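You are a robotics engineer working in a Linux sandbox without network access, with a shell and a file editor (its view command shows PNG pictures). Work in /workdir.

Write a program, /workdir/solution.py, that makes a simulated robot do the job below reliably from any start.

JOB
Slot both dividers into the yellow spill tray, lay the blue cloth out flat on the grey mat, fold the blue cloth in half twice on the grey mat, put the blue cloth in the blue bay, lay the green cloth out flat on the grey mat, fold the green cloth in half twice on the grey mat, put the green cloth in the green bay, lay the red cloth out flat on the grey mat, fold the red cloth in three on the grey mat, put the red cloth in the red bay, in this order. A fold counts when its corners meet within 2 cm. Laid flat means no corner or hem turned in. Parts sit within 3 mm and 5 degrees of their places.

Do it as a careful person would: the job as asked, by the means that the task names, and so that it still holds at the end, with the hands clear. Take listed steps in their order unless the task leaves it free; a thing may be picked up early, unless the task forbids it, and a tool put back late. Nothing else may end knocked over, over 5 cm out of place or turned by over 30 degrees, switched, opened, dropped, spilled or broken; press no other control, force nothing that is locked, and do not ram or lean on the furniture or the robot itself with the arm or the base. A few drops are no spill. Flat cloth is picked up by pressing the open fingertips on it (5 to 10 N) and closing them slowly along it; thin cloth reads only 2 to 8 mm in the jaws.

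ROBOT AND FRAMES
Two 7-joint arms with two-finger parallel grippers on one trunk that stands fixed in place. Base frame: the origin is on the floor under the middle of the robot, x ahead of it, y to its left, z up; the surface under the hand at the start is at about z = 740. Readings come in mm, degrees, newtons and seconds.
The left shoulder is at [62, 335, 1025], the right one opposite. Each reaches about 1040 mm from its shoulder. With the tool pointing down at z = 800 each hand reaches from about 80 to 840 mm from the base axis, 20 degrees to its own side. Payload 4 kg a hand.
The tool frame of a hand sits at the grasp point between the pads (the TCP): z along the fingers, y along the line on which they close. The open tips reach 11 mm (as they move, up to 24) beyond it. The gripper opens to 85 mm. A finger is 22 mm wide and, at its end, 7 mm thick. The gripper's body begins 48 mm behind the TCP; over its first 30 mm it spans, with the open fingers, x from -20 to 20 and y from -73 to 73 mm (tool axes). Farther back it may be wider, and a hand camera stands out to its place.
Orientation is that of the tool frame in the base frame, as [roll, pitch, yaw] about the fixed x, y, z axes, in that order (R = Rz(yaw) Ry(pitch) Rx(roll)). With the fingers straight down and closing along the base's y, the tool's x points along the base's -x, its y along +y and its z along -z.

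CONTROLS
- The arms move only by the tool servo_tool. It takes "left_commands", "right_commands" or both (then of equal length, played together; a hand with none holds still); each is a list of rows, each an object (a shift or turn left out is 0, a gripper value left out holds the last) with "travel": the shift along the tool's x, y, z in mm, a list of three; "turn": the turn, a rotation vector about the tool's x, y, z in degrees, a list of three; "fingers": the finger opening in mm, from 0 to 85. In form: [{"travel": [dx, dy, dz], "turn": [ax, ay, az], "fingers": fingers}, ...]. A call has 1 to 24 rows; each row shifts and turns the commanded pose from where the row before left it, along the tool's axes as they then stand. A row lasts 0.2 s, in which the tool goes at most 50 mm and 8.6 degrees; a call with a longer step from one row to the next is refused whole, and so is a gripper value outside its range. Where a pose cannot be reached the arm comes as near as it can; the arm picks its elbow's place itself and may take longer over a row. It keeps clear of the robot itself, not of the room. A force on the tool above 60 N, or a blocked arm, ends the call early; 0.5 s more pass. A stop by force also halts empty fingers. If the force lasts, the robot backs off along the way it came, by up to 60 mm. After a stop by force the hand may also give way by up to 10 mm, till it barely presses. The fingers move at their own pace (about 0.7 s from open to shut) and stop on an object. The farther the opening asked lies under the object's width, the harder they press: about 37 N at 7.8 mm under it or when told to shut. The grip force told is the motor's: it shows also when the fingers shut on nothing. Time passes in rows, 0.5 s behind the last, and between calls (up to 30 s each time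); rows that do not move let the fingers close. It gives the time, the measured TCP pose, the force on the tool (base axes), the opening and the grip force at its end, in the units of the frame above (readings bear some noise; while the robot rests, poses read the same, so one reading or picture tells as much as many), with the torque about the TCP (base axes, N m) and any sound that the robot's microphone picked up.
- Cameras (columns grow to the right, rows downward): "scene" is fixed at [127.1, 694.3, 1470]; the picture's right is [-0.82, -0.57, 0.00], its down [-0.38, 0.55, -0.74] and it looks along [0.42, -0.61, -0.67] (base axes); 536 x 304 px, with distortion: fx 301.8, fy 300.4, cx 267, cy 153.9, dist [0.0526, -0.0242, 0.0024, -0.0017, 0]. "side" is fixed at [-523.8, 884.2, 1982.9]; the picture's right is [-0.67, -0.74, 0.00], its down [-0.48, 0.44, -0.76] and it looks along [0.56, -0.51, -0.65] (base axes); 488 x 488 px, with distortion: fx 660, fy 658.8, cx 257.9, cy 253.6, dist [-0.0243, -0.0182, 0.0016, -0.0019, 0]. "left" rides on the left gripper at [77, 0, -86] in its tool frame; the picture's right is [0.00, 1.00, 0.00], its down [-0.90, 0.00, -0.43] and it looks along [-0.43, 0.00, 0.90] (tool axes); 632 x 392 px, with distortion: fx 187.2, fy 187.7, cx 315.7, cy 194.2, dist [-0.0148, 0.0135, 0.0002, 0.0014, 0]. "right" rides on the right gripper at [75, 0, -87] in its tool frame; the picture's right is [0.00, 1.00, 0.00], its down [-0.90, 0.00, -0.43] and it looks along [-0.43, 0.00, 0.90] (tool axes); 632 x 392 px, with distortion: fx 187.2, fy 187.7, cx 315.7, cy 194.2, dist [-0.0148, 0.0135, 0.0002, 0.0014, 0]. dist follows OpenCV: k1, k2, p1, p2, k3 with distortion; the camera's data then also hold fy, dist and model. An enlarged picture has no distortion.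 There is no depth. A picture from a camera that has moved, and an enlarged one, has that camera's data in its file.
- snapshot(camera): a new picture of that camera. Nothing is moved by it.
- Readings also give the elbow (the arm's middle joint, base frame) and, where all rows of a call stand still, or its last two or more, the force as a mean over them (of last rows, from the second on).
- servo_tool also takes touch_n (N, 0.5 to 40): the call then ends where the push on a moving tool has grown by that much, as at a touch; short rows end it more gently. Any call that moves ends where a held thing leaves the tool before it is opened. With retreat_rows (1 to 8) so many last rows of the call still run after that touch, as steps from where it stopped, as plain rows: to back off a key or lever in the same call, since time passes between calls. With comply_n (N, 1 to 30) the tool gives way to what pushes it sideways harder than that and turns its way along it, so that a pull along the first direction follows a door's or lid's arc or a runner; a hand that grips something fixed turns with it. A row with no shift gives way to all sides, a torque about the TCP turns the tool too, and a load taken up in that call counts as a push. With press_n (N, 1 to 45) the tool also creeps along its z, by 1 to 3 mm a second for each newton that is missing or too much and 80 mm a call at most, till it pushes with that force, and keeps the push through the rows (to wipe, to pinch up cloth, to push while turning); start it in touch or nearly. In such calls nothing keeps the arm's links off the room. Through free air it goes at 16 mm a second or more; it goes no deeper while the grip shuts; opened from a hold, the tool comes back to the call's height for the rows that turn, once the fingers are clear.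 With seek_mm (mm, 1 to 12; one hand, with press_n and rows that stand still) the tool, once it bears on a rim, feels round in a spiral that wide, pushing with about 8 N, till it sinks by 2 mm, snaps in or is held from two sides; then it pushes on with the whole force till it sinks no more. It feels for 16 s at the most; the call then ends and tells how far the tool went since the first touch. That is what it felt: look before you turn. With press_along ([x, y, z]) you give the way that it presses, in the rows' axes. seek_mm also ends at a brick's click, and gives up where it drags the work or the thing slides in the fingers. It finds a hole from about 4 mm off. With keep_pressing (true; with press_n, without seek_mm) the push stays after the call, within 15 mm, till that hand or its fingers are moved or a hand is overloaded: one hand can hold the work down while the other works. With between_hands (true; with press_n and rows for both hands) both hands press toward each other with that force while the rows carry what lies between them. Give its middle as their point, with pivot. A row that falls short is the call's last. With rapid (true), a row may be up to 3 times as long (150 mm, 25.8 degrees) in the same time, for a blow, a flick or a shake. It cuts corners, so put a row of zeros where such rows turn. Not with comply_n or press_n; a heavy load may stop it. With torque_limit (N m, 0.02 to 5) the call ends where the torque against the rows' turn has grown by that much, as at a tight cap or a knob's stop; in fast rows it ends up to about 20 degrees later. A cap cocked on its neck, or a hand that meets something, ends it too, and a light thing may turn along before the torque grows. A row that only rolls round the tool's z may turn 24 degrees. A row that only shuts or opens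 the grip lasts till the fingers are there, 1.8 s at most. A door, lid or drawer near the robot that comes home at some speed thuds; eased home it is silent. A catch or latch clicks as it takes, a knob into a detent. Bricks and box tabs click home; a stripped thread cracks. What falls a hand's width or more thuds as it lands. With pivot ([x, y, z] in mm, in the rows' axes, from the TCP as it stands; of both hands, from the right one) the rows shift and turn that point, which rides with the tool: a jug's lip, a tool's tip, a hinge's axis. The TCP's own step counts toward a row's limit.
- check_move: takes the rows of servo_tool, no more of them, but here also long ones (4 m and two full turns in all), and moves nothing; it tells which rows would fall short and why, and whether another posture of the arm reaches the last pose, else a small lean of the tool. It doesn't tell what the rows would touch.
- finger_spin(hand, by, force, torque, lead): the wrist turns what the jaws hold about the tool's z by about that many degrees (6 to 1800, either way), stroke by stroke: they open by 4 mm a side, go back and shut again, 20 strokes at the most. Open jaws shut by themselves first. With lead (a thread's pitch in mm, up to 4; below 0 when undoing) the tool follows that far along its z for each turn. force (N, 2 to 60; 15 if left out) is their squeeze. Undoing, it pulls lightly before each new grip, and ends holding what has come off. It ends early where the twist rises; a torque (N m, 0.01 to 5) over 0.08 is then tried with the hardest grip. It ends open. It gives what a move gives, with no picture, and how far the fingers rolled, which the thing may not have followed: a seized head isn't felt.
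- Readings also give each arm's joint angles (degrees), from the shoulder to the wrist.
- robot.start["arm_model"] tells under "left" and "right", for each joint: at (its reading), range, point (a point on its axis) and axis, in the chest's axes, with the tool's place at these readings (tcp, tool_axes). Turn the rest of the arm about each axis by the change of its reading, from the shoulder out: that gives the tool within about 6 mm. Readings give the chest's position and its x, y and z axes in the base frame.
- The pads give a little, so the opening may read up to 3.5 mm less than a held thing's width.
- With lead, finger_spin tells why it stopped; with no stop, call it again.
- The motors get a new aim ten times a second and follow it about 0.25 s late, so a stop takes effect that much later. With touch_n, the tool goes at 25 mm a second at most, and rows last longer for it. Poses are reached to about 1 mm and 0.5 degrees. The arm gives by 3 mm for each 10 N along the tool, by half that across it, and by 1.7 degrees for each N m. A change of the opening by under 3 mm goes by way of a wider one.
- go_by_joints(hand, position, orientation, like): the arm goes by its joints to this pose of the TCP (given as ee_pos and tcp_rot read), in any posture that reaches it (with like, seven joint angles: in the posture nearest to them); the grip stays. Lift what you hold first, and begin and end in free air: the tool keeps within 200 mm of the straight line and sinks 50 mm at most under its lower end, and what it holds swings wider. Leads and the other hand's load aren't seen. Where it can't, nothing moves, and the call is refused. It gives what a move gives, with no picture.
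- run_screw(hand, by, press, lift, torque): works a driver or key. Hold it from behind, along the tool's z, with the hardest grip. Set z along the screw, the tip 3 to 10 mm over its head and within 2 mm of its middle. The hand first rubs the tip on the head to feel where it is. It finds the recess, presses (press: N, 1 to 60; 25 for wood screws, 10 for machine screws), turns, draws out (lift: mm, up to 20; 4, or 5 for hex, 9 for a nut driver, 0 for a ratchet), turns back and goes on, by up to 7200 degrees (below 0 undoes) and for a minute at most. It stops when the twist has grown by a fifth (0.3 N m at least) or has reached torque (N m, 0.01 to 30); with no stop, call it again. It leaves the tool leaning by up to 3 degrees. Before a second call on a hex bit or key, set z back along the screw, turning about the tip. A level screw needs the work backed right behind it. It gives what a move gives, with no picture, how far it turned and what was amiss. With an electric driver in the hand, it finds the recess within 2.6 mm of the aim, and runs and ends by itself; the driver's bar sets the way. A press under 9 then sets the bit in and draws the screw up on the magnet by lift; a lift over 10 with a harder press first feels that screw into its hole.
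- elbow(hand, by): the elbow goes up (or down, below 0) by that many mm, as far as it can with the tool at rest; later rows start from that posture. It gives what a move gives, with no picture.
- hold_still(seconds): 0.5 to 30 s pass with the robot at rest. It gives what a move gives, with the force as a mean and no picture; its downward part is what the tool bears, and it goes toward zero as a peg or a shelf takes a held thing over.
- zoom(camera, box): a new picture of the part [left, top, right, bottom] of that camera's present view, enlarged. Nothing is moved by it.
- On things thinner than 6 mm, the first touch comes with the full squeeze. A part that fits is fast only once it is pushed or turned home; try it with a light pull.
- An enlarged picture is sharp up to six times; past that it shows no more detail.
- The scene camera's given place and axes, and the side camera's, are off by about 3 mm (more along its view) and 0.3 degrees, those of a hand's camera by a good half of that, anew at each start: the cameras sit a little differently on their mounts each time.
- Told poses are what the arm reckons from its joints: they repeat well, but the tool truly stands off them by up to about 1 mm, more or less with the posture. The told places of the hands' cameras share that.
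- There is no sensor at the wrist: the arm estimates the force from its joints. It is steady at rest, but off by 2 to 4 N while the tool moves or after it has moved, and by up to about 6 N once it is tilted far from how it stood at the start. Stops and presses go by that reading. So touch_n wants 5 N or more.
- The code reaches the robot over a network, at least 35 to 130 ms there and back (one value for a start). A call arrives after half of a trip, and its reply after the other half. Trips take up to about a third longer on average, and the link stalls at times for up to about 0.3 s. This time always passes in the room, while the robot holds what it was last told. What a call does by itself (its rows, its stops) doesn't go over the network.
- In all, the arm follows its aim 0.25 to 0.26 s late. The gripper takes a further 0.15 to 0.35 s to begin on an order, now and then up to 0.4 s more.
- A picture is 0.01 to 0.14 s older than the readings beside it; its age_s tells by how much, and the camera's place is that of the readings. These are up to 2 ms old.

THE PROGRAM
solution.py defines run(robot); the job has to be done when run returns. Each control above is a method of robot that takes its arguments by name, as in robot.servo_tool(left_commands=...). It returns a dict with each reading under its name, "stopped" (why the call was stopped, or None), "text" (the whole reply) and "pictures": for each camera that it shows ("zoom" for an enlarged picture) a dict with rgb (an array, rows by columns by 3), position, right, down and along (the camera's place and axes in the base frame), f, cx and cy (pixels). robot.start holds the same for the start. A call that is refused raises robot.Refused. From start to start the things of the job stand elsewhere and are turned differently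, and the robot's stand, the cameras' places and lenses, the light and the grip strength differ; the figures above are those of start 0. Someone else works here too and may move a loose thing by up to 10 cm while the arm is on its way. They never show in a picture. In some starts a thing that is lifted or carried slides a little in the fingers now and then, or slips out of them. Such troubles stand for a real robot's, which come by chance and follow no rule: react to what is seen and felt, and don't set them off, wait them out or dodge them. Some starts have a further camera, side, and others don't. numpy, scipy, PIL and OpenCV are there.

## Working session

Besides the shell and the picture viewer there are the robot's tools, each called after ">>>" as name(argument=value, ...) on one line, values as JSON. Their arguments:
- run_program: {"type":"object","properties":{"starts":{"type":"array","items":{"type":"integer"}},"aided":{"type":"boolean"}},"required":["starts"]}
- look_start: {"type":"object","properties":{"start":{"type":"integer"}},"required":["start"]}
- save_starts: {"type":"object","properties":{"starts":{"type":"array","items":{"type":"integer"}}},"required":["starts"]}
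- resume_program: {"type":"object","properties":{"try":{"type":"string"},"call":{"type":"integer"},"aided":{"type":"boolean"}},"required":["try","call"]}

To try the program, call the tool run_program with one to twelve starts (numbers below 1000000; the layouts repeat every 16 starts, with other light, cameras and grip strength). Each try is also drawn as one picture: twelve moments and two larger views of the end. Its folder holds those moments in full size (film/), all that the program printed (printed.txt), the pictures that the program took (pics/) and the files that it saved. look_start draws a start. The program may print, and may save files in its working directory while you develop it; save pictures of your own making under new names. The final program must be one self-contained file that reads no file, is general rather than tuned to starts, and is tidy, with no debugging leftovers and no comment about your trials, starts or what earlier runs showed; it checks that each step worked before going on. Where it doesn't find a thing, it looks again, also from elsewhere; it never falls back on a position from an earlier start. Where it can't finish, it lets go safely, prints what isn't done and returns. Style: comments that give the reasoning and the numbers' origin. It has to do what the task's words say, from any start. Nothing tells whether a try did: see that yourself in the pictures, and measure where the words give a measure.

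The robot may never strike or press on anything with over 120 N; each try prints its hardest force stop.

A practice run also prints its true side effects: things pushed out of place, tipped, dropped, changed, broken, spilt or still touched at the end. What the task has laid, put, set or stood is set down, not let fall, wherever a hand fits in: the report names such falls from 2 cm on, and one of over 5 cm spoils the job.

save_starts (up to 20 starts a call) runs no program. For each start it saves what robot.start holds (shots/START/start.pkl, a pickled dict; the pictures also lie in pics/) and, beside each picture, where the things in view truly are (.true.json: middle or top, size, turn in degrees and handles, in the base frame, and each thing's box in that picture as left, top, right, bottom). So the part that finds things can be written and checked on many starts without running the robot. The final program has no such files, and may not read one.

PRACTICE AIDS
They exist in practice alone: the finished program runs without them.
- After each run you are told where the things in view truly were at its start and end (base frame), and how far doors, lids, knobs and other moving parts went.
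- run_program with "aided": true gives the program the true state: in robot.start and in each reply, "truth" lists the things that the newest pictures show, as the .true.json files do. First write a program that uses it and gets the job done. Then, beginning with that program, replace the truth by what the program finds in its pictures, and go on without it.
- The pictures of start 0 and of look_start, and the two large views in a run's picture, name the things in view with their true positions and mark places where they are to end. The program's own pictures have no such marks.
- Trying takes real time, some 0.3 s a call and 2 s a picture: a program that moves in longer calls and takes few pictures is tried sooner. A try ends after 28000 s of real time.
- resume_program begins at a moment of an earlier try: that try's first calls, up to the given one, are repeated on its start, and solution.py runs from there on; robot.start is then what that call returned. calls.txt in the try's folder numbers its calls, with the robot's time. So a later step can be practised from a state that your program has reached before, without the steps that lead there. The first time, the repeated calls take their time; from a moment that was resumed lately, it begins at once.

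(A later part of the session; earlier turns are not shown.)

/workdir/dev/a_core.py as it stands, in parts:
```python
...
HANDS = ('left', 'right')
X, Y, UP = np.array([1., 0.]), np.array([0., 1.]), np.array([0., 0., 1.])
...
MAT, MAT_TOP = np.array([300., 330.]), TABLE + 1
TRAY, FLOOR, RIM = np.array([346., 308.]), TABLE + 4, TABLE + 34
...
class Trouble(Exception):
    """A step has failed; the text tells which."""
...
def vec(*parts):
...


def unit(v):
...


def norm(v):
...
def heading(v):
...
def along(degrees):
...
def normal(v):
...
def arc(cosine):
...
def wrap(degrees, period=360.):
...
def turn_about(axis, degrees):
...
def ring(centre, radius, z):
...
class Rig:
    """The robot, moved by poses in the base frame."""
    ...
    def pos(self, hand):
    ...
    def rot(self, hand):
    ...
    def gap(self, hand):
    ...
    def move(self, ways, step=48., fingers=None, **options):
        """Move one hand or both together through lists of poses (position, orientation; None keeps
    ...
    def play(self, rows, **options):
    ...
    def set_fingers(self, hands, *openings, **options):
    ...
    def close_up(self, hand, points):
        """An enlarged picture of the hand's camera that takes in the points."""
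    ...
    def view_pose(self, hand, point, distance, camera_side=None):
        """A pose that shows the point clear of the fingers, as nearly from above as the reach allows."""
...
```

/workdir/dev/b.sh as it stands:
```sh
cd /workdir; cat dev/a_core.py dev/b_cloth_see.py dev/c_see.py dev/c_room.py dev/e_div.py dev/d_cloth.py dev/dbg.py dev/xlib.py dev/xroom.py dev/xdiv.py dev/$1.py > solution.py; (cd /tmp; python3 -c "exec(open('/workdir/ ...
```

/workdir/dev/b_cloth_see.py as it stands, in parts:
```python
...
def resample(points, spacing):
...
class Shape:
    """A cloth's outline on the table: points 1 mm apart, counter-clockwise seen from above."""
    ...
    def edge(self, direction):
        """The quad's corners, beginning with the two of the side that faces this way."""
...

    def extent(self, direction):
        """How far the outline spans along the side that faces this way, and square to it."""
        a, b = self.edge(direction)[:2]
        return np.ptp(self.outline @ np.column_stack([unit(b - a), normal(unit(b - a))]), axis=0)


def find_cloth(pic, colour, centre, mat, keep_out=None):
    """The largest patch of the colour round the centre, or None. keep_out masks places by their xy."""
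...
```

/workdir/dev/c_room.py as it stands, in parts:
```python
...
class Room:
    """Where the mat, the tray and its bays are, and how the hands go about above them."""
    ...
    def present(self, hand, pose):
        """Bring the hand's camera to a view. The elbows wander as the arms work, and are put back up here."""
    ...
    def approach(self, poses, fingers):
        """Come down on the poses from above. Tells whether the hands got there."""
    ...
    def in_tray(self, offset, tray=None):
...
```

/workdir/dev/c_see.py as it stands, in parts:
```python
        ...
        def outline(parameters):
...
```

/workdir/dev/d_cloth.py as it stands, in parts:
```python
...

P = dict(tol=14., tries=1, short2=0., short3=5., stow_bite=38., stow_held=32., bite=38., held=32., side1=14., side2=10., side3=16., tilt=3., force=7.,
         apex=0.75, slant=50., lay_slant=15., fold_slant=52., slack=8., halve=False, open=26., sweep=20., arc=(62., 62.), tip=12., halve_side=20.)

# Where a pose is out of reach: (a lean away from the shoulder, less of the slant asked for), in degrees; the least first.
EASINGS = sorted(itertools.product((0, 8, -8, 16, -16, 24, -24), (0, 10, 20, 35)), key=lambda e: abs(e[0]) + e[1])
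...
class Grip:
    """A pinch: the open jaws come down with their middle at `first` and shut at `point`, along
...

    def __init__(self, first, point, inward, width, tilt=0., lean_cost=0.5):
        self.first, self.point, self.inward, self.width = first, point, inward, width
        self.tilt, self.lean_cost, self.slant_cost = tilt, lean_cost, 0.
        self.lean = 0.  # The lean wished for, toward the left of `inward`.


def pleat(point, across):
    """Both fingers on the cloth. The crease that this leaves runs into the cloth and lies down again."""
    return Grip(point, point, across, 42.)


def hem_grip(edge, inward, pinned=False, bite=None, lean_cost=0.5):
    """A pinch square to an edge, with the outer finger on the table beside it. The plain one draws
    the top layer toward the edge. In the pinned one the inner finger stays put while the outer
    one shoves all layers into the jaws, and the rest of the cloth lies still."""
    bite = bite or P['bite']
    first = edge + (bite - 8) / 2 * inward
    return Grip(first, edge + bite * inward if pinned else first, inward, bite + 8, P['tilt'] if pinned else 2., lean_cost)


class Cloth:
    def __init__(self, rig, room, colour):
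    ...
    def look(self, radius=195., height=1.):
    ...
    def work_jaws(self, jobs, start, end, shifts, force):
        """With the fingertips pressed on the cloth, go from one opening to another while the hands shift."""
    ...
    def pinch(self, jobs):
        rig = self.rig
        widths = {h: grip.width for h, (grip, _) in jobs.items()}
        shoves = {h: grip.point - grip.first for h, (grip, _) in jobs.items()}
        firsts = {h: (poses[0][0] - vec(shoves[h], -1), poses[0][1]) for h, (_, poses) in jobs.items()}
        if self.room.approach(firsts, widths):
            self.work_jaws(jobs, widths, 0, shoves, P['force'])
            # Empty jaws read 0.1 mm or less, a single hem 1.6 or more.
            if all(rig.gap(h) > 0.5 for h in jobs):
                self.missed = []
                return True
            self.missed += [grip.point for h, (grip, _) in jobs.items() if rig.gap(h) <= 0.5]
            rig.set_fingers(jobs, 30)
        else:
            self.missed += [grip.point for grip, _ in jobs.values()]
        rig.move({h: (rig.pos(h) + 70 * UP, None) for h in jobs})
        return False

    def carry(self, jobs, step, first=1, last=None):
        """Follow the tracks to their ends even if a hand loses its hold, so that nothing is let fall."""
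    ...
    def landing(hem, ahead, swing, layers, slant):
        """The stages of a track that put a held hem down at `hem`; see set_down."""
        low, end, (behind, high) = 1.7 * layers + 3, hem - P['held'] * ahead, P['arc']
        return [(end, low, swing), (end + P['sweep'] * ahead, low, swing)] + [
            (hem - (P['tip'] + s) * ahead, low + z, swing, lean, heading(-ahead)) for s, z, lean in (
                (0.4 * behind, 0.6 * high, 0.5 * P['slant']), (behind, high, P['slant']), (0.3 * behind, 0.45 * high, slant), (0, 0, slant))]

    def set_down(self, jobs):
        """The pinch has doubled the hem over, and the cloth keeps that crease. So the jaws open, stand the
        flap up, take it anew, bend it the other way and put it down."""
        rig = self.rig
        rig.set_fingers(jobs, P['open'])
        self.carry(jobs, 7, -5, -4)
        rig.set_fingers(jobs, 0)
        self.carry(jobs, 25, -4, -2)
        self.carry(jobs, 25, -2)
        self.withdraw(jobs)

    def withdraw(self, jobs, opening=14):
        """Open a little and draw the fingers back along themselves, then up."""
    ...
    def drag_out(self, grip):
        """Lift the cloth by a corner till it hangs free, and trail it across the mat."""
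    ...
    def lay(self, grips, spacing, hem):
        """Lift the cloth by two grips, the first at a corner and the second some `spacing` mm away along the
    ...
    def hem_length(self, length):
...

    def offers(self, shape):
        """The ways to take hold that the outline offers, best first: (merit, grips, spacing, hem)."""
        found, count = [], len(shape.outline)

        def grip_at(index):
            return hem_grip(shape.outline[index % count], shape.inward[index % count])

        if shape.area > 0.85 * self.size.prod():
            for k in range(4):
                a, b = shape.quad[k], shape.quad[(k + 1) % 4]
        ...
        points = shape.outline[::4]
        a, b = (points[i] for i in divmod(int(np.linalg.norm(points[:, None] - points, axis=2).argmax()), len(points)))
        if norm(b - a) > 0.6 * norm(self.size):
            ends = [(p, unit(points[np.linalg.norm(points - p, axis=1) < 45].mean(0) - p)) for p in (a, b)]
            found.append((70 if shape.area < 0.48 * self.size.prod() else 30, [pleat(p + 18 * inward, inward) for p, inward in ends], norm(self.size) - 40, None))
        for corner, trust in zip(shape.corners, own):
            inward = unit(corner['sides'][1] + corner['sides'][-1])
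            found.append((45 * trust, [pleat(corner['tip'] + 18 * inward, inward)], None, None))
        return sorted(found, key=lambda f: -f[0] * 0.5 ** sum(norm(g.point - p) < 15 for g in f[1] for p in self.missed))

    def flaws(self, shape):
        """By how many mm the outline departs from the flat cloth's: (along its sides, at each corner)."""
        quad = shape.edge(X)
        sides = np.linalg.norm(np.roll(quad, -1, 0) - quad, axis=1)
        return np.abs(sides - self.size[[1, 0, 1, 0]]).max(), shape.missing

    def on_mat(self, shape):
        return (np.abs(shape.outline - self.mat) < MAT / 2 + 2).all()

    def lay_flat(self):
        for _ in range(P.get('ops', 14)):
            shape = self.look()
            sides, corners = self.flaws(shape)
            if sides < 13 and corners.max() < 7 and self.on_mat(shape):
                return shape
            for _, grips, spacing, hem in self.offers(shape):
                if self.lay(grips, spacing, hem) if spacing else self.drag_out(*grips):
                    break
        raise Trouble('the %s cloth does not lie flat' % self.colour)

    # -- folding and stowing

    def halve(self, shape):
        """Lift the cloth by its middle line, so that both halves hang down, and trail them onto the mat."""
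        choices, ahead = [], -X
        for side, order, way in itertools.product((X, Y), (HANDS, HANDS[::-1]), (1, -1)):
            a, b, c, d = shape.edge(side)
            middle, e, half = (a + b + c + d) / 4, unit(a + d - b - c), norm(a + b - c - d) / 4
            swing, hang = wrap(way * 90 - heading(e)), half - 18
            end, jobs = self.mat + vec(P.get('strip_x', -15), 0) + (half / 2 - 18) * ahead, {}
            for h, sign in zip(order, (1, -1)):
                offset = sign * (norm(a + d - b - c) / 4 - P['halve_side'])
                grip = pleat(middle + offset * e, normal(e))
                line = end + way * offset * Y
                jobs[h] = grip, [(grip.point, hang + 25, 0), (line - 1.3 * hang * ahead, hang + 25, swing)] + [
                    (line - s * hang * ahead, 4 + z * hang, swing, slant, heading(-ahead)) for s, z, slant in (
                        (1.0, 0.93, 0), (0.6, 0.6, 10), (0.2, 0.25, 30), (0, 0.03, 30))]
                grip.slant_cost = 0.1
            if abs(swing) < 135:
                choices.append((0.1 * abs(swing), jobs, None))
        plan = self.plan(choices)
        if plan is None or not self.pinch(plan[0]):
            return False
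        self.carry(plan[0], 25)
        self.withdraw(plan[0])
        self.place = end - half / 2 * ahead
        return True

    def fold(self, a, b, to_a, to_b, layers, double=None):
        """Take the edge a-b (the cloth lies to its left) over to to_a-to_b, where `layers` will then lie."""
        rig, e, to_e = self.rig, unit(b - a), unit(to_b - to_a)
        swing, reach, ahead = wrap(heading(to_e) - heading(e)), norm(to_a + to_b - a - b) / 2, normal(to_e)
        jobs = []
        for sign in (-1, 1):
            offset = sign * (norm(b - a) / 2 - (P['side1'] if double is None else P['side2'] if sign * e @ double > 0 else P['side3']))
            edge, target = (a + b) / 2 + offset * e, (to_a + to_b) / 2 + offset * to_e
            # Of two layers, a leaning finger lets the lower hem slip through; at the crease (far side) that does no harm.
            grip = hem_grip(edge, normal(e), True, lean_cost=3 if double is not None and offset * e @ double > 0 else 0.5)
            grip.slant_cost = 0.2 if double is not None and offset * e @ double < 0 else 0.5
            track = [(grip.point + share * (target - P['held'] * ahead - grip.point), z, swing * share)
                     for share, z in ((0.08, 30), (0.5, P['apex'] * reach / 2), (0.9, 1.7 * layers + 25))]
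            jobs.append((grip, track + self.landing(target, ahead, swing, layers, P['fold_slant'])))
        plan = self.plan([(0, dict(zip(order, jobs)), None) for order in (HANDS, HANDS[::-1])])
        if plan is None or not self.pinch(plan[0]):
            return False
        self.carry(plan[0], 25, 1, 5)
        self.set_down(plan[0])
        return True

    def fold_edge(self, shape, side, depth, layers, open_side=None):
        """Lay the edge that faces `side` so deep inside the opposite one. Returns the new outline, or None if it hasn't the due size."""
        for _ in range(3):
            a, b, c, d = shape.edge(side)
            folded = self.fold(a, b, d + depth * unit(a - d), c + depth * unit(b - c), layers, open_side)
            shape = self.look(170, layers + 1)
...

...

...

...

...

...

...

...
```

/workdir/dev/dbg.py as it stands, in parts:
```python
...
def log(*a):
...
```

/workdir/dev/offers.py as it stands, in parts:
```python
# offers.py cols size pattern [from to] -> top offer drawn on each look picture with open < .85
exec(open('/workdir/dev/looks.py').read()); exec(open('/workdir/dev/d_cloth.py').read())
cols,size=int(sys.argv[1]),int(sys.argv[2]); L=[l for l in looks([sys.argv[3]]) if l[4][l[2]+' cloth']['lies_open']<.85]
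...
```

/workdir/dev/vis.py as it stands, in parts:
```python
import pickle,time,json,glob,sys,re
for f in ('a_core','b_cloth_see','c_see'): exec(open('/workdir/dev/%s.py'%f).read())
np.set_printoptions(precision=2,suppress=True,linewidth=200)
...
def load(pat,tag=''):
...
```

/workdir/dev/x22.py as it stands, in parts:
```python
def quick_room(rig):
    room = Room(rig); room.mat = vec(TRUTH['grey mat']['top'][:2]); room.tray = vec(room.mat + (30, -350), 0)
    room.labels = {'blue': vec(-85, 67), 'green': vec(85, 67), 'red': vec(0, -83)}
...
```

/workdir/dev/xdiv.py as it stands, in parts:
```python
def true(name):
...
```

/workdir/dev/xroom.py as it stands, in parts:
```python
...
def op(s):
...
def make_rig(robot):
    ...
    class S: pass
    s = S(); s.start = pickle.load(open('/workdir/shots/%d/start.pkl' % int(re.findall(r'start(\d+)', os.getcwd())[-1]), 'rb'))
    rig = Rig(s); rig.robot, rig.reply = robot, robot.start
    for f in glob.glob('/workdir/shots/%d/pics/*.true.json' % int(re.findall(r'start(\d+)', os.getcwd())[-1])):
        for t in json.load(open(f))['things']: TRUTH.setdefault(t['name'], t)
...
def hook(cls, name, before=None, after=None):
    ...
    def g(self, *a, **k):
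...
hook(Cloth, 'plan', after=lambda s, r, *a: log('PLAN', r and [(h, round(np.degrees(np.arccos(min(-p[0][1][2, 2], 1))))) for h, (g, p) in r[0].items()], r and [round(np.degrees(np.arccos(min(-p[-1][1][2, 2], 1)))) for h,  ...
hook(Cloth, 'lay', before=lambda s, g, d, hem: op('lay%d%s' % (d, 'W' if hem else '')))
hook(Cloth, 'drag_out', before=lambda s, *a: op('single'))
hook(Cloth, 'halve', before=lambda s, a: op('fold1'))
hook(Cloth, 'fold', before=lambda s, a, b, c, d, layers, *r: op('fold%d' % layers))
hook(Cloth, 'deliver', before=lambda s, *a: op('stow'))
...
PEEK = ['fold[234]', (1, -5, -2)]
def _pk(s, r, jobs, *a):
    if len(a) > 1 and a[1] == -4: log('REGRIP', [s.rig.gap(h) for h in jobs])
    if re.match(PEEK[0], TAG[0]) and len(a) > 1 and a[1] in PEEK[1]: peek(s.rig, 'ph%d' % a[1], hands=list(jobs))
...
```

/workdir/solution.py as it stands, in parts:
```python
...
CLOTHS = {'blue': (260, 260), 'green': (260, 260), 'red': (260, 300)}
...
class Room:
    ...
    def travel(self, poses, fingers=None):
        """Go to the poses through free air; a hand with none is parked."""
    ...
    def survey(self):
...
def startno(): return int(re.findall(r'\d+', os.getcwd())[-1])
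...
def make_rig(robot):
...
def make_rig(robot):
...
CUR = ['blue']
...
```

```bash
cd /workdir; cp dev/d_cloth.py dev/old6_d_cloth.py; cat dev/fake.py; python3 - <<'E'
s=open('dev/d_cloth.py').read()
i=s.index("    # -- folding and stowing")
head=s[:i]
tail='''    # -- folding

    def measure(self, side, due, layers):
        """The outline, if it is a rectangle of the due size (along the edge that faces `side`, and square to it) on the mat."""
        shape = self.look(170, 1.7 * layers - 1)
        fits = np.abs(shape.extent(side) - due).max() < P['tol'] and shape.area > 0.88 * np.prod(due)
        return shape if fits and self.on_mat(shape) else None

    def drape(self, choices):
        """Fold without touching a corner: lift the cloth by two pleats on the line of the fold, so that both parts hang
        down, and trail them onto the mat; the hinder part ends on top. Each choice is (cost, the two grips, the
        swing about the vertical, where their middle ends, the way of trailing, the lengths that hang, longest first)."""
        plans = []
        for (cost, grips, swing, end, ahead, hangs), order in itertools.product(choices, (HANDS, HANDS[::-1])):
            # Each hem brushes along for a good way before more cloth comes down, or a curled one would be tucked under.
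            stages = [(0, 6, 30), (0.2 * hangs[-1] + 5, 0.25 * hangs[-1] + 4, 30)]
            for hang in hangs[::-1]:
                run = stages[-1][0] + 0.8 * hang - stages[-1][1]
                stages += [(run + 10, 0.8 * hang, 0), (run + 10 + (P['brush'] if hang == hangs[0] else P['brush2']), 0.95 * hang, 0)]
            stages.append((stages[-1][0] + 10, hangs[0] + 30, 0))
            middle, jobs = (grips[0].point + grips[1].point) / 2, {}
            for h, grip in zip(order, grips):
                line = end + turn_about(UP, swing)[:2, :2] @ (grip.point - middle)
                jobs[h] = grip, [(grip.point, hangs[0] + 30, 0)] + [(line - s * ahead, z, swing, slant, heading(-ahead)) for s, z, slant in stages[::-1]]
                grip.slant_cost = 0.1
            plans.append((cost + 0.1 * abs(swing), jobs, (ahead, end - (hangs[0] / 2 - 10) * ahead)))
        plan = self.plan(plans)
        if plan is None or not self.pinch(plan[0]):
            return False
        jobs, (self.ahead, self.place) = plan
        self.carry(jobs, 25)
        self.withdraw(jobs)
        return True

    def first_fold(self, shape, side, part, crease, ahead):
        """The choice for drape that folds so many mm at the edge facing `side` onto the rest, with the crease ending at `crease`."""
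        a, b, c, d = shape.edge(side)
        e, depth = unit(b + c - a - d), norm(c + d - a - b) / 2
        length = self.hem_length(depth)
        middle, reach = (a + b + c + d) / 4 - (length / 2 - part) * normal(e), norm(b + c - a - d) / 4 - P['halve_side']
        grips = [pleat(middle + sign * reach * e, normal(e)) for sign in (-1, 1)]
        hangs = sorted({part - PLEAT, length - part - PLEAT}, reverse=True)
        return grips, wrap(heading(ahead) - heading(normal(e))), crease - PLEAT * ahead, ahead, hangs

    def bare_margin(self, shape, by):
        """Cloth slides freely on cloth, so a pleat takes the top layer alone. The open fingers therefore
        stroke that layer back from the middle of the open edge, till they can bear on both."""
        rig, (edge, e) = self.rig, shape.middle_of_edge(X)
        grip = pleat(edge + 22 * normal(e), e, width=70, lean=16, lean_cost=1)
        plan = self.plan([(0, {h: (grip, [])}, None) for h in HANDS])
        for hand, (_, [(pos, rot)]) in plan[0].items() if plan else ():
            if self.room.approach({hand: (pos + 4 * UP, rot)}, {hand: grip.width}):
                rig.play({hand: [{}] * 6}, press_n=5)
                rig.play({hand: [{'travel': (rig.rot(hand).T @ vec(normal(e) * by / 4, 0)).tolist()}] * 4}, press_n=5)
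            rig.move({hand: (rig.pos(hand) + 60 * UP, None)})

    def second_fold(self, shape):
        """The choice for drape that halves the doubled cloth, whose open edge faces away from the robot."""
        (edge, e), (spine, _) = shape.middle_of_edge(X), shape.middle_of_edge(-X)
        # The one hand leans so that the corners of its fingertips, 11 mm from their middle, bear on the bared margin.
        grips = [pleat(edge + (P['inset'] + 10) * normal(e), e, width=68, lean=P['lean'], lean_cost=5),
                 pleat(spine - 12 * normal(e), e, width=68, lean=-8, lean_cost=0.3)]
        grips[0].gaps = P['two'], 12
        end = vec((grips[0].point[0] + grips[1].point[0]) / 2, self.mat[1] - 85)
        return grips, wrap(90 - heading(e)), end, -Y, [self.size[0] / 2 - 2 * PLEAT]

    def fold_in_four(self, shape):
        half = self.size[0] / 2
        # The hands reach the open edge best some 470 mm from the robot's middle.
        crease = vec(np.clip(470, self.mat[0] - 5, self.mat[0] + 60) - half, self.mat[1])
        for _ in range(3):
            if self.drape([(0, *self.first_fold(shape, side, half, crease, -X)) for side in (X, Y, -Y)]):
                break
            shape = self.lay_flat()
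        shape = self.measure(X, (2 * half, half), 2)
        for by in (P['push'], 8, 8):
            if shape is None:
                break
            self.bare_margin(shape, by)
            shape = self.measure(X, (2 * half, half), 1)
            if shape and self.drape([(0, *self.second_fold(shape))]):
                return self.measure(X, (half, half), 4)
            shape = shape and self.measure(X, (2 * half, half), 2)
        return None

    def turn_over(self, shape, side):
        """Take the single hem that faces `side` over to the opposite edge, as one turns a page."""
        a, b, c, d = shape.edge(side)
        e, to_e = unit(b - a), unit(c - d)
        swing, reach, ahead = wrap(heading(to_e) - heading(e)), norm(c + d - a - b) / 2, normal(to_e)
        jobs = []
        for sign in (-1, 1):
            offset = sign * (norm(b - a) / 2 - 14)
            grip, target = hem_grip((a + b) / 2 + offset * e, normal(e), pinned=True), (c + d) / 2 + offset * to_e - P['short3'] * ahead
            grip.slant_cost, grip.gaps = 0.5, (0.5, 6)
            track = [(grip.point + share * (target - 2 * PLEAT * ahead - grip.point), z, swing * share)
                     for share, z in ((0.08, 30), (0.5, P['apex'] * reach / 2), (0.9, 30))]
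            jobs.append((grip, track + self.landing(target, ahead, swing, 3, P['fold_slant'])))
        plan = self.plan([(0, dict(zip(order, jobs)), None) for order in (HANDS, HANDS[::-1])])
        if plan is None or not self.pinch(plan[0]):
            return False
        self.carry(plan[0], 25, 1, 5)
        self.set_down(plan[0])
        self.place = (c + d) / 2 - reach / 4 * ahead
        return True

    def fold_in_three(self, shape):
        """Like a letter: one third is laid in, and the other over it."""
        wide, third = self.size[0], self.size[1] / 3
        # The right hand cannot lean as the last move needs beyond y = 200, so the fold goes to the left only on a mat that lies far to the right.
        ways = ((20 * (self.mat[1] > 35), self.mat + 150 * Y, Y), (10, self.mat - 115 * Y, -Y))
        for _ in range(3):
            ends = [side for side in (X, -X, Y, -Y) if shape.extent(side)[0] < shape.extent(side)[1]]
            if self.drape([(cost, *self.first_fold(shape, side, third - 4, *way)) for side in ends for cost, *way in ways]):
                break
            shape = self.lay_flat()
        for _ in range(3):
            shape = self.measure(Y, (wide, 2 * third + 3), 1.5)
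            if shape is None:
                break
            if self.turn_over(shape, -self.ahead):
                return self.measure(Y, (wide, third + 3), 3)
        return None

    # -- stowing

    def slide_in(self, shape):
        """The choices for drawing the packet by the middle of its crease over the tray's wall into the bay behind it."""
        room, (edge, e), depth = self.room, shape.middle_of_edge(-Y), shape.extent(-Y)[1]
        grip = hem_grip(edge, normal(e), pinned=True, bite=P['stow_bite'], lean_cost=1)
        (x, y), wall = room.labels[self.colour], TRAY[1] / 2
        end, swing = y - depth / 2 + 2 * PLEAT, wrap(room.tray[2] + 90 - heading(grip.inward))
        track = [(grip.point, 12, 0)] + [(room.in_tray(vec(x, y)), z, swing) for y, z in (
            (wall + 45, 40), (wall + 10, 52), (wall - 40, 52), (end - 6, 42), (end - 6, 20), (end, 12))]
        return [(0, {'right': (grip, track)}, None)]

    def lower_in(self, shape):
        """The choices for lifting the strip by one end and trailing it along its bay, the same side up."""
        choices, bay = [], self.room.in_tray(self.room.labels[self.colour])
        for side, way in itertools.product((X, -X), (1, -1)):
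            (edge, e), length, ahead = shape.middle_of_edge(side), shape.extent(side)[1], way * along(self.room.tray[2])
            inward = normal(e)
            grip = hem_grip(edge, inward, pinned=True, bite=P['stow_bite'], lean_cost=3)
            hang, floor, swing = length - 2 * PLEAT, FLOOR - MAT_TOP, wrap(heading(ahead) - heading(-inward))
            end, tail = bay + (length / 2 - 2 * PLEAT + 5) * ahead, bay - (length / 2 + 8) * ahead
            track = [(grip.point + 0.3 * hang * inward, 0.7 * hang, 0), (grip.point + 0.8 * hang * inward, hang + 65, 0),
                     (tail, hang + 65, swing), (tail, floor + hang + 5, swing)]
            track += [(end - hang * s * ahead, floor + 8 + hang * z, swing) for s, z in ((0.75, 0.85), (0.3, 0.4), (0, 0))]
            choices.append((0.1 * abs(swing), {'right': (grip, track)}, None))
        return choices

    def deliver(self, choices):
        plan = self.plan(choices)
        if plan is None or not self.pinch(plan[0]):
            return False
        self.carry(plan[0], 25)
        self.rig.set_fingers(plan[0], 30)
        self.rig.move({'right': (self.rig.pos('right') + 90 * UP, None)}, step=30)
        return True

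    def seen_in_bay(self):
        rig, room = self.rig, self.room
        centre = vec(room.in_tray(room.labels[self.colour]), FLOOR + 6)
        room.present('right', rig.view_pose('right', centre, 360, 0))
        return find_cloth(rig.close_up('right', ring(centre, 170, FLOOR)), self.colour, centre, self.mat)

    def put_away(self):
        square = self.size[0] == self.size[1]
        for _ in range(P['tries']):
            shape = (self.fold_in_four if square else self.fold_in_three)(self.lay_flat())
            for _ in range(3 * bool(shape)):
                if self.deliver((self.slide_in if square else self.lower_in)(shape)):
                    return self.seen_in_bay()
                shape = self.look(170, 5)
        raise Trouble('the %s cloth is not folded' % self.colour)
'''
def rep(a,b,n=1):
    global head
    assert head.count(a)>=1,a
    head=head.replace(a,b)
i=head.index("P = dict("); j=head.index("# Where a pose")
head=head[:i]+'''P = dict(tol=14., tries=1, short3=0., stow_bite=38., bite=30., tilt=3., force=7., apex=0.75, slant=50., lay_slant=15., fold_slant=35., slack=8.,
         open=26., sweep=20., arc=(62., 62.), tip=12., halve_side=20., brush=75., brush2=50., inset=5., lean=24, two=3.3, push=15., ops=14)

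PLEAT = 16.  # So much cloth goes into each side of a pleat in the jaws.

'''+head[j:]
rep('''    def __init__(self, first, point, inward, width, tilt=0., lean_cost=0.5):
        self.first, self.point, self.inward, self.width = first, point, inward, width
        self.tilt, self.lean_cost, self.slant_cost = tilt, lean_cost, 0.
        self.lean = 0.  # The lean wished for, toward the left of `inward`.
''','''    def __init__(self, first, point, inward, width, tilt=0., lean=0., lean_cost=0.5):
        self.first, self.point, self.inward, self.width, self.tilt = first, point, inward, width, tilt
        self.lean = lean  # The lean wished for, toward the left of `inward`.
        self.lean_cost, self.slant_cost = lean_cost, 0.
        # The openings that tell of a good hold. Empty jaws read 0.1 mm or less, a pleat of one layer 1.5 to 3.
        self.gaps = 0.5, 20
''')
rep('''def pleat(point, across):
    """Both fingers on the cloth. The crease that this leaves runs into the cloth and lies down again."""
    return Grip(point, point, across, 42.)
''','''def pleat(point, across, width=42., **options):
    """A pinch with both fingers on the cloth."""
    return Grip(point, point, across, width, **options)
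''')
rep("P['tilt'] if pinned else 2., lean_cost)","P['tilt'] if pinned else 2., lean_cost=lean_cost)")
rep('''        if self.room.approach(firsts, widths):
            self.work_jaws(jobs, widths, 0, shoves, P['force'])
            # Empty jaws read 0.1 mm or less, a single hem 1.6 or more.
            if all(rig.gap(h) > 0.5 for h in jobs):
                self.missed = []
                return True
            self.missed += [grip.point for h, (grip, _) in jobs.items() if rig.gap(h) <= 0.5]
            rig.set_fingers(jobs, 30)
        else:
            self.missed += [grip.point for grip, _ in jobs.values()]
''','''        failed = list(jobs)
        if self.room.approach(firsts, widths):
            self.work_jaws(jobs, widths, 0, shoves, P['force'])
            failed = [h for h, (grip, _) in jobs.items() if not grip.gaps[0] < rig.gap(h) < grip.gaps[1]]
            if not failed:
                self.missed = []
                return True
            # Opened on the cloth, the fingers draw the pleat out again.
            rig.play({h: [{'fingers': 0.8 * widths[h]}] for h in jobs}, press_n=5)
        self.missed += [jobs[h][0].point for h in failed]
''')
rep("hem - P['held'] * ahead","hem - 2 * PLEAT * ahead")
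rep('''        self.carry(jobs, 25, -4, -2)
        self.carry(jobs, 25, -2)
''','''        # Bent by one hand alone, the hem would draw the cloth askew.
        self.carry(jobs, 25, -4 if all(rig.gap(h) > 0.5 for h in jobs) else -1)
''')
rep('''    def offers(self, shape):
        """The ways to take hold that the outline offers, best first: (merit, grips, spacing, hem)."""''','''    def offers(self, shape, top_only):
        """The ways to take hold that the outline offers, best first: (merit, grips, spacing, hem). With
        top_only both fingers stand on the cloth, so that a hem is parted from what lies under it."""''')
rep('''            return hem_grip(shape.outline[index % count], shape.inward[index % count])
''','''            edge, inward = shape.outline[index % count], shape.inward[index % count]
            return pleat(edge + 21 * inward, inward, 34) if top_only else hem_grip(edge, inward)
''')
rep("0.5 ** sum(norm(g.point","0.3 ** sum(norm(g.point")
i=head.index("    def flaws(self")
head=head[:i]+'''    def on_mat(self, shape):
        return (np.abs(shape.outline - self.mat) < MAT / 2 + 4).all()

    def is_flat(self, shape):
        """A hem that is turned in takes 16 mm or more off a side, and such a corner leaves a gap of 11 mm or more."""
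        due = min((self.size[[0, 1, 0, 1]], self.size[[1, 0, 1, 0]]), key=lambda sides: norm(sides - shape.sides))
        return (np.abs(shape.sides - due).max() < 15 and shape.missing.max() < 9 and shape.area > 0.945 * self.size.prod()
                and self.on_mat(shape))

    def lay_flat(self):
        area, stalls = 0, 0
        for _ in range(P['ops']):
            shape = self.look()
            if self.is_flat(shape):
                return shape
            # A cloth that comes no further open has been held by two layers.
            stalls = stalls + 1 if 0.4 < shape.area / self.size.prod() < 0.8 and shape.area < 1.08 * area else 0
            area = shape.area
            for _, grips, spacing, hem in self.offers(shape, stalls % 2 == 1):
                if self.lay(grips, spacing, hem) if spacing else self.drag_out(*grips):
                    break
        raise Trouble('the %s cloth does not lie flat' % self.colour)

'''
open('dev/d_cloth.py','w').write(head+tail)
s=open('dev/b_cloth_see.py').read()
s=s.replace('''    def extent(self, direction):''','''    def middle_of_edge(self, direction):
        """The middle of the outline's side that faces this way, and its counter-clockwise direction."""
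        a, b = self.edge(direction)[:2]
        middle, e = (a + b) / 2, unit(b - a)
        run, depth = (self.outline - middle) @ e, (self.outline - middle) @ normal(e)
        near = (np.abs(run) < 38) & (np.abs(depth) < 30)
        return middle + normal(e) * (np.median(depth[near]) if near.any() else 0), e

    def extent(self, direction):''')
open('dev/b_cloth_see.py','w').write(s)
s=open('dev/xroom.py').read()
s=s.replace("hook(Cloth, 'halve', before=lambda s, a: op('fold1'))\nhook(Cloth, 'fold', before=lambda s, a, b, c, d, layers, *r: op('fold%d' % layers))",
"hook(Cloth, 'drape', before=lambda s, ch: op('foldA' if len(ch) > 1 else 'foldB'))\nhook(Cloth, 'bare_margin', before=lambda s, *a: op('foldpush'))\nhook(Cloth, 'turn_over', before=lambda s, *a: op('foldC'))")
s=s.replace("hook(Cloth, 'lay', before=lambda s, g, d, hem: op('lay%d%s' % (d, 'W' if hem else '')))","hook(Cloth, 'lay', before=lambda s, g, d, hem: op('lay%d%s%s' % (d, 'W' if hem else '', 'T' if g[0].width == 34 else '')))")
s=s.replace("if len(a) > 1 and a[1] == -4: log('REGRIP', [s.rig.gap(h) for h in jobs])","pass")
s+='''
hook(Cloth, 'carry', before=lambda s, jobs, *a: len(a) == 2 and a[1] in (-4, -1) and log('REGRIP', [s.rig.gap(h) for h in jobs]))
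hook(Cloth, 'work_jaws', after=lambda s, r, jobs, *a: log('GAPS', [s.rig.gap(h) for h in jobs]))
hook(Cloth, 'withdraw', before=lambda s, jobs, *a: log('ENDGAP', [s.rig.gap(h) for h in jobs]))
PEEK[0] = 'none'
'''
open('dev/xroom.py','w').write(s)
E
```

```text
# kinematic stand-in for catching crashes: replays stored pictures
import pickle,sys,os,glob,numpy as np
from scipy.spatial.transform import Rotation as Ro
class Refused(Exception): pass
class Fake:
    Refused=Refused
    def __init__(s,n,pics):
        s.start=pickle.load(open(f'/workdir/shots/{n}/start.pkl','rb')); s.pics=[pickle.load(open(p,'rb')) for p in pics]; s.k=0
        s.start['truth']=s.pics[0]['truth']+[t for f in glob.glob(f'/workdir/shots/{n}/pics/*.true.json') for t in __import__('json').load(open(f))['things']]
        s.r={k:v for k,v in s.start.items() if k not in('pictures','truth')}; s.r['text']=''
    def servo_tool(s,left_commands=None,right_commands=None,**k):
        s.r=dict(s.r)
        for h,rows in(('left',left_commands),('right',right_commands)):
            if not rows: continue
            assert len(rows)<=24
            p=np.array(s.r[h+'_ee_pos']);R=Ro.from_euler('xyz',s.r[h+'_tcp_rot'],degrees=True)
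            for w in rows:
                t=np.array(w.get('travel',[0,0,0.]));u=np.array(w.get('turn',[0,0,0.]))
                assert np.linalg.norm(t)<=50 and np.linalg.norm(u)<=8.6,(t,u)
                p=p+R.apply(t);R=R*Ro.from_rotvec(u,degrees=True)
                if 'fingers' in w: s.r[h+'_finger_gap']=max(w['fingers'],2)
            s.r[h+'_ee_pos']=p.tolist();s.r[h+'_tcp_rot']=R.as_euler('xyz',degrees=True).tolist()
        return s.r
    def go_by_joints(s,hand,position,orientation,like):
        s.r=dict(s.r);s.r[hand+'_ee_pos']=position;s.r[hand+'_tcp_rot']=orientation;s.r[hand+'_joint angles']=like;return s.r
    def zoom(s,camera,box):
        D=s.pics[min(s.k,len(s.pics)-1)];s.k+=1
        return dict(s.r,pictures={'zoom':D['pic']},truth=D['truth'])
    def snapshot(s,camera): return dict(s.r,pictures={camera:s.start['pictures'][camera]})
if __name__=='__main__':
    os.chdir('/tmp'); os.makedirs('fake_start1',exist_ok=True); os.chdir('fake_start1')
    G={}; exec(open('/workdir/solution.py').read(),G); G['run'](Fake(int(sys.argv[1]),['/workdir/'+p for p in sys.argv[2:]]))
```

```bash
cd /workdir; cat > dev/plans.py <<'E'
import pickle,sys,time
src=''.join(open('/workdir/dev/%s.py'%n).read() for n in 'a_core b_cloth_see c_see c_room e_div d_cloth'.split())
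exec(src); np.set_printoptions(precision=0,suppress=True,linewidth=200)
import json,glob
class R: pass
def rect(c,w,h,yaw=0):
    s=Shape.__new__(Shape); Rm=turn_about(UP,yaw)[:2,:2]
    s.quad=c+np.array([[-w,-h],[w,-h],[w,h],[-w,h]])/2@Rm.T; s.outline=resample(s.quad,1.); s.area=w*h; return s
seen=set()
for n in range(16):
    r=R(); r.start=pickle.load(open('/workdir/shots/%d/start.pkl'%n,'rb')); rig=Rig(r)
    T={t['name']:t for f in glob.glob('/workdir/shots/%d/pics/*.true.json'%n) for t in json.load(open(f))['things']}
    room=Room(rig); room.mat=vec(T['grey mat']['top'][:2]); room.tray=vec(room.mat+(30,-350),0)
    if tuple(room.mat) in seen: continue
    seen.add(tuple(room.mat))
    room.labels={'blue':vec(-85,67),'green':vec(85,67),'red':vec(0,-83)}
    out=[]
    def pinch(self,jobs):
        L=lambda r:round(arc(-r[2,2]))
        out.append(' '.join('%s%s'%(h[0].upper(),[L(p[1]) for p in poses]) for h,(g,poses) in jobs.items()).replace(', ',','))
        if len(sys.argv)>1:
            for h,(g,poses) in jobs.items(): print(h,[(p+24*r[:,2]-vec(room.mat,741)).round().astype(int).tolist() for p,r in poses])
        return True
    Cloth.pinch=pinch; Cloth.carry=Cloth.withdraw=Cloth.set_down=lambda *a:None
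    def tr(name,f):
        t=time.time(); out.clear(); r=f(); print('  ',name,out if r else 'NOPLAN','%.1fs'%(time.time()-t) if time.time()-t>1 else '')
    print(room.mat); C=Cloth(rig,room,'blue'); m=room.mat
    crease=vec(np.clip(470,m[0]-5,m[0]+60)-130,m[1])
    tr('F1',lambda:C.drape([(0,*C.first_fold(rect(m,258,258,3),side,130,crease,-X)) for side in (X,Y,-Y)]))
    s=rect(crease+(65,0),130,260)
    tr('F2',lambda:C.drape([(0,*C.second_fold(s))]))
    for col in ('blue','green'):
        C=Cloth(rig,room,col); tr('stow',lambda:C.deliver(C.slide_in(rect(crease+(65,-50),130,130))))
    C=Cloth(rig,room,'red'); s=rect(m,260,300,2)
    ways=((20*(m[1]>35),m+150*Y,Y),(10,m-115*Y,-Y))
    tr('R1',lambda:C.drape([(cost,*C.first_fold(s,side,96,*way)) for side in (Y,-Y) for cost,*way in ways]))
    c=[w[1] for w in ways if w[2]@C.ahead>0][0]; print('     ahead',C.ahead)
    tr('R2',lambda:C.turn_over(rect(c-101*C.ahead,260,203),-C.ahead))
    tr('stow',lambda:C.deliver(C.lower_in(rect(c-50*C.ahead,260,102))))
    if len(sys.argv)>1: break
E
python3 dev/plans.py; python3 dev/plans.py v
```

```text
[425.  60.]
   F1 ['R[0,0,0,0,0,30,30] L[0,0,0,0,0,10,18]'] 
   F2 ['R[24,24,20,24,24,38,38] L[8,8,8,8,8,31,31]'] 
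[425.  60.]
right [[6, -109, 0], [6, -109, 144], [112, -109, 144], [102, -109, 108], [27, -109, 91], [-41, -109, 36], [-69, -109, 10]]
left [[-6, 109, 0], [-6, 109, 144], [112, 109, 144], [102, 109, 108], [28, 109, 91], [-41, 109, 34], [-69, 109, 9]]
   F1 ['R[0,0,0,0,0,30,30] L[0,0,0,0,0,10,18]'] 
right [[30, 0, 4], [30, 0, 132], [30, 84, 132], [30, 74, 98], [30, 0, 83], [30, -60, 36], [30, -85, 13]]
left [[-73, 0, 2], [-73, 0, 130], [-73, 84, 130], [-73, 74, 95], [-73, 0, 80], [-73, -60, 33], [-73, -85, 11]]
   F2 ['R[24,24,20,24,24,38,38] L[8,8,8,8,8,31,31]'] 
right [[-20, -77, 2], [-20, -77, 14], [-55, -151, 42], [-55, -186, 54], [-55, -236, 54], [-55, -322, 44], [-55, -322, 22], [-55, -316, 14]]Traceback (most recent call last):
  File "/workdir/dev/plans.py", line 33, in <module>
    C=Cloth(rig,room,col); tr('stow',lambda:C.deliver(C.slide_in(rect(crease+(65,-50),130,130))))
                           ~~^^^^^^^^^^^^^^^^^^^^^^^^^^^^^^^^^^^^^^^^^^^^^^^^^^^^^^^^^^^^^^^^^^^^
  File "/workdir/dev/plans.py", line 26, in tr
    t=time.time(); out.clear(); r=f(); print('  ',name,out if r else 'NOPLAN','%.1fs'%(time.time()-t) if time.time()-t>1 else '')
                                  ~^^
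  File "/workdir/dev/plans.py", line 33, in <lambda>
    C=Cloth(rig,room,col); tr('stow',lambda:C.deliver(C.slide_in(rect(crease+(65,-50),130,130))))
                                            ~~~~~~~~~^^^^^^^^^^^^^^^^^^^^^^^^^^^^^^^^^^^^^^^^^^^
  File "<string>", line 1402, in deliver
  File "<string>", line 264, in set_fingers
  File "<string>", line 258, in play
  File "<string>", line 175, in call
AttributeError: 'R' object has no attribute 'servo_tool'
Traceback (most recent call last):
  File "/workdir/dev/plans.py", line 33, in <module>
    C=Cloth(rig,room,col); tr('stow',lambda:C.deliver(C.slide_in(rect(crease+(65,-50),130,130))))
                           ~~^^^^^^^^^^^^^^^^^^^^^^^^^^^^^^^^^^^^^^^^^^^^^^^^^^^^^^^^^^^^^^^^^^^^
  File "/workdir/dev/plans.py", line 26, in tr
    t=time.time(); out.clear(); r=f(); print('  ',name,out if r else 'NOPLAN','%.1fs'%(time.time()-t) if time.time()-t>1 else '')
                                  ~^^
  File "/workdir/dev/plans.py", line 33, in <lambda>
    C=Cloth(rig,room,col); tr('stow',lambda:C.deliver(C.slide_in(rect(crease+(65,-50),130,130))))
                                            ~~~~~~~~~^^^^^^^^^^^^^^^^^^^^^^^^^^^^^^^^^^^^^^^^^^^
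  File "<string>", line 1402, in deliver
  File "<string>", line 264, in set_fingers
  File "<string>", line 258, in play
  File "<string>", line 175, in call
AttributeError: 'R' object has no attribute 'servo_tool'
```

```bash
cd /workdir; sed -i 's/^    Cloth.pinch=pinch;/    Rig.move=Rig.set_fingers=lambda *a,**k:None; Cloth.pinch=pinch;/' dev/plans.py; python3 dev/plans.py; python3 dev/plans.py v | tail -9
```

```text
[425.  60.]
   F1 ['R[0,0,0,0,0,30,30] L[0,0,0,0,0,10,18]'] 
   F2 ['R[24,24,20,24,24,38,38] L[8,8,8,8,8,31,31]'] 
   stow ['R[9,9,9,9,9,9,9,9]'] 
   stow ['R[3,3,3,3,3,3,3,3]'] 
   R1 ['R[0,0,16,16,0,0,0,30,30] L[0,0,0,0,0,0,0,30,30]'] 
     ahead [-0. -1.]
   R2 ['R[3,3,3,3,3,3,22,47,32,32] L[3,3,3,3,3,3,22,47,32,32]'] 
   stow ['R[3,3,3,3,3,3,3,3]'] 
[475.  10.]
   F1 ['R[0,0,0,0,0,30,24] L[0,0,0,0,0,24,24]'] 
   F2 ['R[24,24,24,24,24,38,38] L[8,8,8,8,8,31,31]'] 
   stow ['R[9,9,9,9,9,9,9,9]'] 
   stow ['R[3,3,3,3,3,3,3,3]'] 
   R1 ['R[0,0,0,0,0,0,0,30,30] L[0,0,8,8,0,0,0,30,30]'] 
     ahead [0. 1.]
   R2 ['R[3,3,3,3,3,3,22,41,32,32] L[3,3,3,3,3,3,22,47,32,32]'] 
   stow ['R[3,3,3,3,3,3,3,3]'] 
[475. -40.]
   F1 ['R[0,0,0,0,0,23,18] L[0,0,0,0,0,30,30]'] 
   F2 ['R[24,24,24,24,24,38,38] L[8,8,8,8,8,31,31]'] 
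   stow ['R[9,9,9,9,9,9,9,9]'] 
   stow ['R[3,3,3,3,3,3,3,3]'] 
   R1 ['R[0,0,0,0,0,0,0,30,30] L[0,8,16,16,0,0,0,30,30]'] 
     ahead [0. 1.]
   R2 ['R[3,3,3,3,3,3,22,47,32,32] L[3,3,3,3,3,3,22,47,32,32]'] 
   stow ['R[3,3,3,3,3,3,3,3]'] 
[375. 110.]
   F1 ['R[0,0,0,0,0,30,30] L[0,0,0,0,0,11,4]'] 
   F2 ['R[24,24,20,24,24,38,38] L[8,8,8,8,8,31,31]'] 
   stow ['R[3,3,3,3,3,3,3,3]'] 
   stow ['R[3,3,3,3,3,3,3,3]'] 
   R1 ['R[0,0,16,16,0,0,0,30,30] L[8,8,8,8,8,8,8,31,31]'] 
     ahead [-0. -1.]
   R2 ['L[3,3,3,3,3,3,22,47,32,32] R[3,3,3,3,3,3,22,40,25,25]'] 
   stow ['R[3,3,3,3,3,3,3,3]'] 
[475.  60.]
   F1 ['R[0,0,0,0,0,30,30] L[0,0,0,0,0,10,18]'] 
   F2 ['R[24,24,20,24,24,38,38] L[8,8,8,8,8,31,31]'] 
   stow ['R[9,9,9,9,9,9,9,9]'] 
   stow ['R[3,3,3,3,3,3,3,3]'] 
   R1 ['R[0,8,24,16,8,0,0,30,30] L[0,0,0,0,0,0,0,30,30]'] 
     ahead [-0. -1.]
   R2 ['R[3,3,3,3,3,3,22,47,32,32] L[3,3,3,3,3,3,22,47,32,32]'] 
   stow ['R[3,3,3,3,3,3,3,3]'] 
[425. 110.]
   F1 ['R[0,0,0,0,0,30,30] L[0,0,0,0,0,10,7]'] 
   F2 ['L[24,24,24,24,24,38,38] R[8,8,8,8,8,24,24]'] 
   stow ['R[3,3,3,3,3,3,3,3]'] 
   stow ['R[3,3,3,3,3,3,3,3]'] 
   R1 ['R[0,8,24,16,8,0,0,30,30] L[0,0,0,0,0,0,0,30,30]'] 
     ahead [-0. -1.]
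   R2 ['L[3,3,3,3,3,3,22,47,32,32] R[3,3,3,3,3,3,22,47,32,32]'] 
   stow ['R[3,3,3,3,3,3,3,3]'] 
[425.  10.]
   F1 ['R[0,0,0,0,0,30,24] L[0,0,0,0,0,24,24]'] 
   F2 ['R[24,24,24,24,24,38,38] L[8,8,8,8,8,31,31]'] 
   stow ['R[9,9,9,9,9,9,9,9]'] 
   stow ['R[3,3,3,3,3,3,3,3]'] 
   R1 ['R[0,0,0,0,0,0,0,30,30] L[0,0,0,0,0,0,0,30,30]'] 
     ahead [0. 1.]
   R2 ['R[3,3,3,3,3,3,22,40,32,32] L[3,3,3,3,3,3,22,47,32,32]'] 
   stow ['R[3,3,3,3,3,3,3,3]'] 
[425. -40.]
   F1 ['R[0,0,0,0,0,23,18] L[0,0,0,0,0,30,30]'] 
   F2 ['R[24,24,24,24,24,38,38] L[8,8,8,8,8,31,31]'] 
   stow ['R[9,9,9,9,9,9,9,9]'] 
   stow ['R[3,3,3,3,3,3,3,3]'] 
   R1 ['R[0,0,0,0,0,0,0,30,30] L[0,0,8,8,0,0,0,30,30]'] 
     ahead [0. 1.]
   R2 ['R[3,3,3,3,3,3,22,47,32,32] L[3,3,3,3,3,3,22,47,32,32]'] 
   stow ['R[3,3,3,3,3,3,3,3]'] 
right [[108, 58, 0], [108, 58, 218], [110, 191, 221], [110, 181, 182], [110, 106, 150], [110, 22, 76], [110, -28, 64], [110, -78, 28], [110, -99, 10]]
left [[-112, 50, 0], [-112, 50, 218], [-110, 191, 218], [-110, 181, 179], [-110, 106, 150], [-110, 22, 76], [-110, -28, 64], [-110, -78, 28], [-110, -99, 10]]
   R1 ['R[0,0,16,16,0,0,0,30,30] L[0,0,0,0,0,0,0,30,30]'] 
     ahead [-0. -1.]
right [[116, 58, 0], [116, 46, 30], [116, -13, 76], [116, -69, 30], [116, -84, 8], [116, -104, 8], [116, -79, 48], [116, -42, 75], [116, -85, 40], [116, -104, 12]]
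left [[-116, 58, 0], [-116, 46, 30], [-116, -13, 76], [-116, -69, 30], [-116, -84, 8], [-116, -104, 8], [-116, -79, 48], [-116, -42, 75], [-116, -85, 40], [-116, -104, 12]]
   R2 ['R[3,3,3,3,3,3,22,47,32,32] L[3,3,3,3,3,3,22,47,32,32]'] 
right [[92, -65, 0], [24, -65, 160], [-90, -65, 293], [-108, -433, 293], [-108, -433, 236], [-38, -433, 205], [65, -433, 103], [133, -433, 11]]
   stow ['R[3,3,3,3,3,3,3,3]'] 
```

```bash
cd /workdir; cat > dev/x18.py <<'E'
def run(robot):
    rig = make_rig(robot); room = Room(rig); CUR[0] = None; n = startno()
    op('survey'); room.survey(); LIMIT[0] = 250
    c = list(CLOTHS)[n % 3]
    op('begin ' + c); C = Cloth(rig, room, c); CUR[0] = c
    try: C.put_away()
    except Trouble as e: log('!! TROUBLE', e)
    room.travel({})
E
bash dev/b.sh x18; python3 -m pyflakes solution.py 2>/dev/null | head
```

```text
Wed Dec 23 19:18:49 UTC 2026
```

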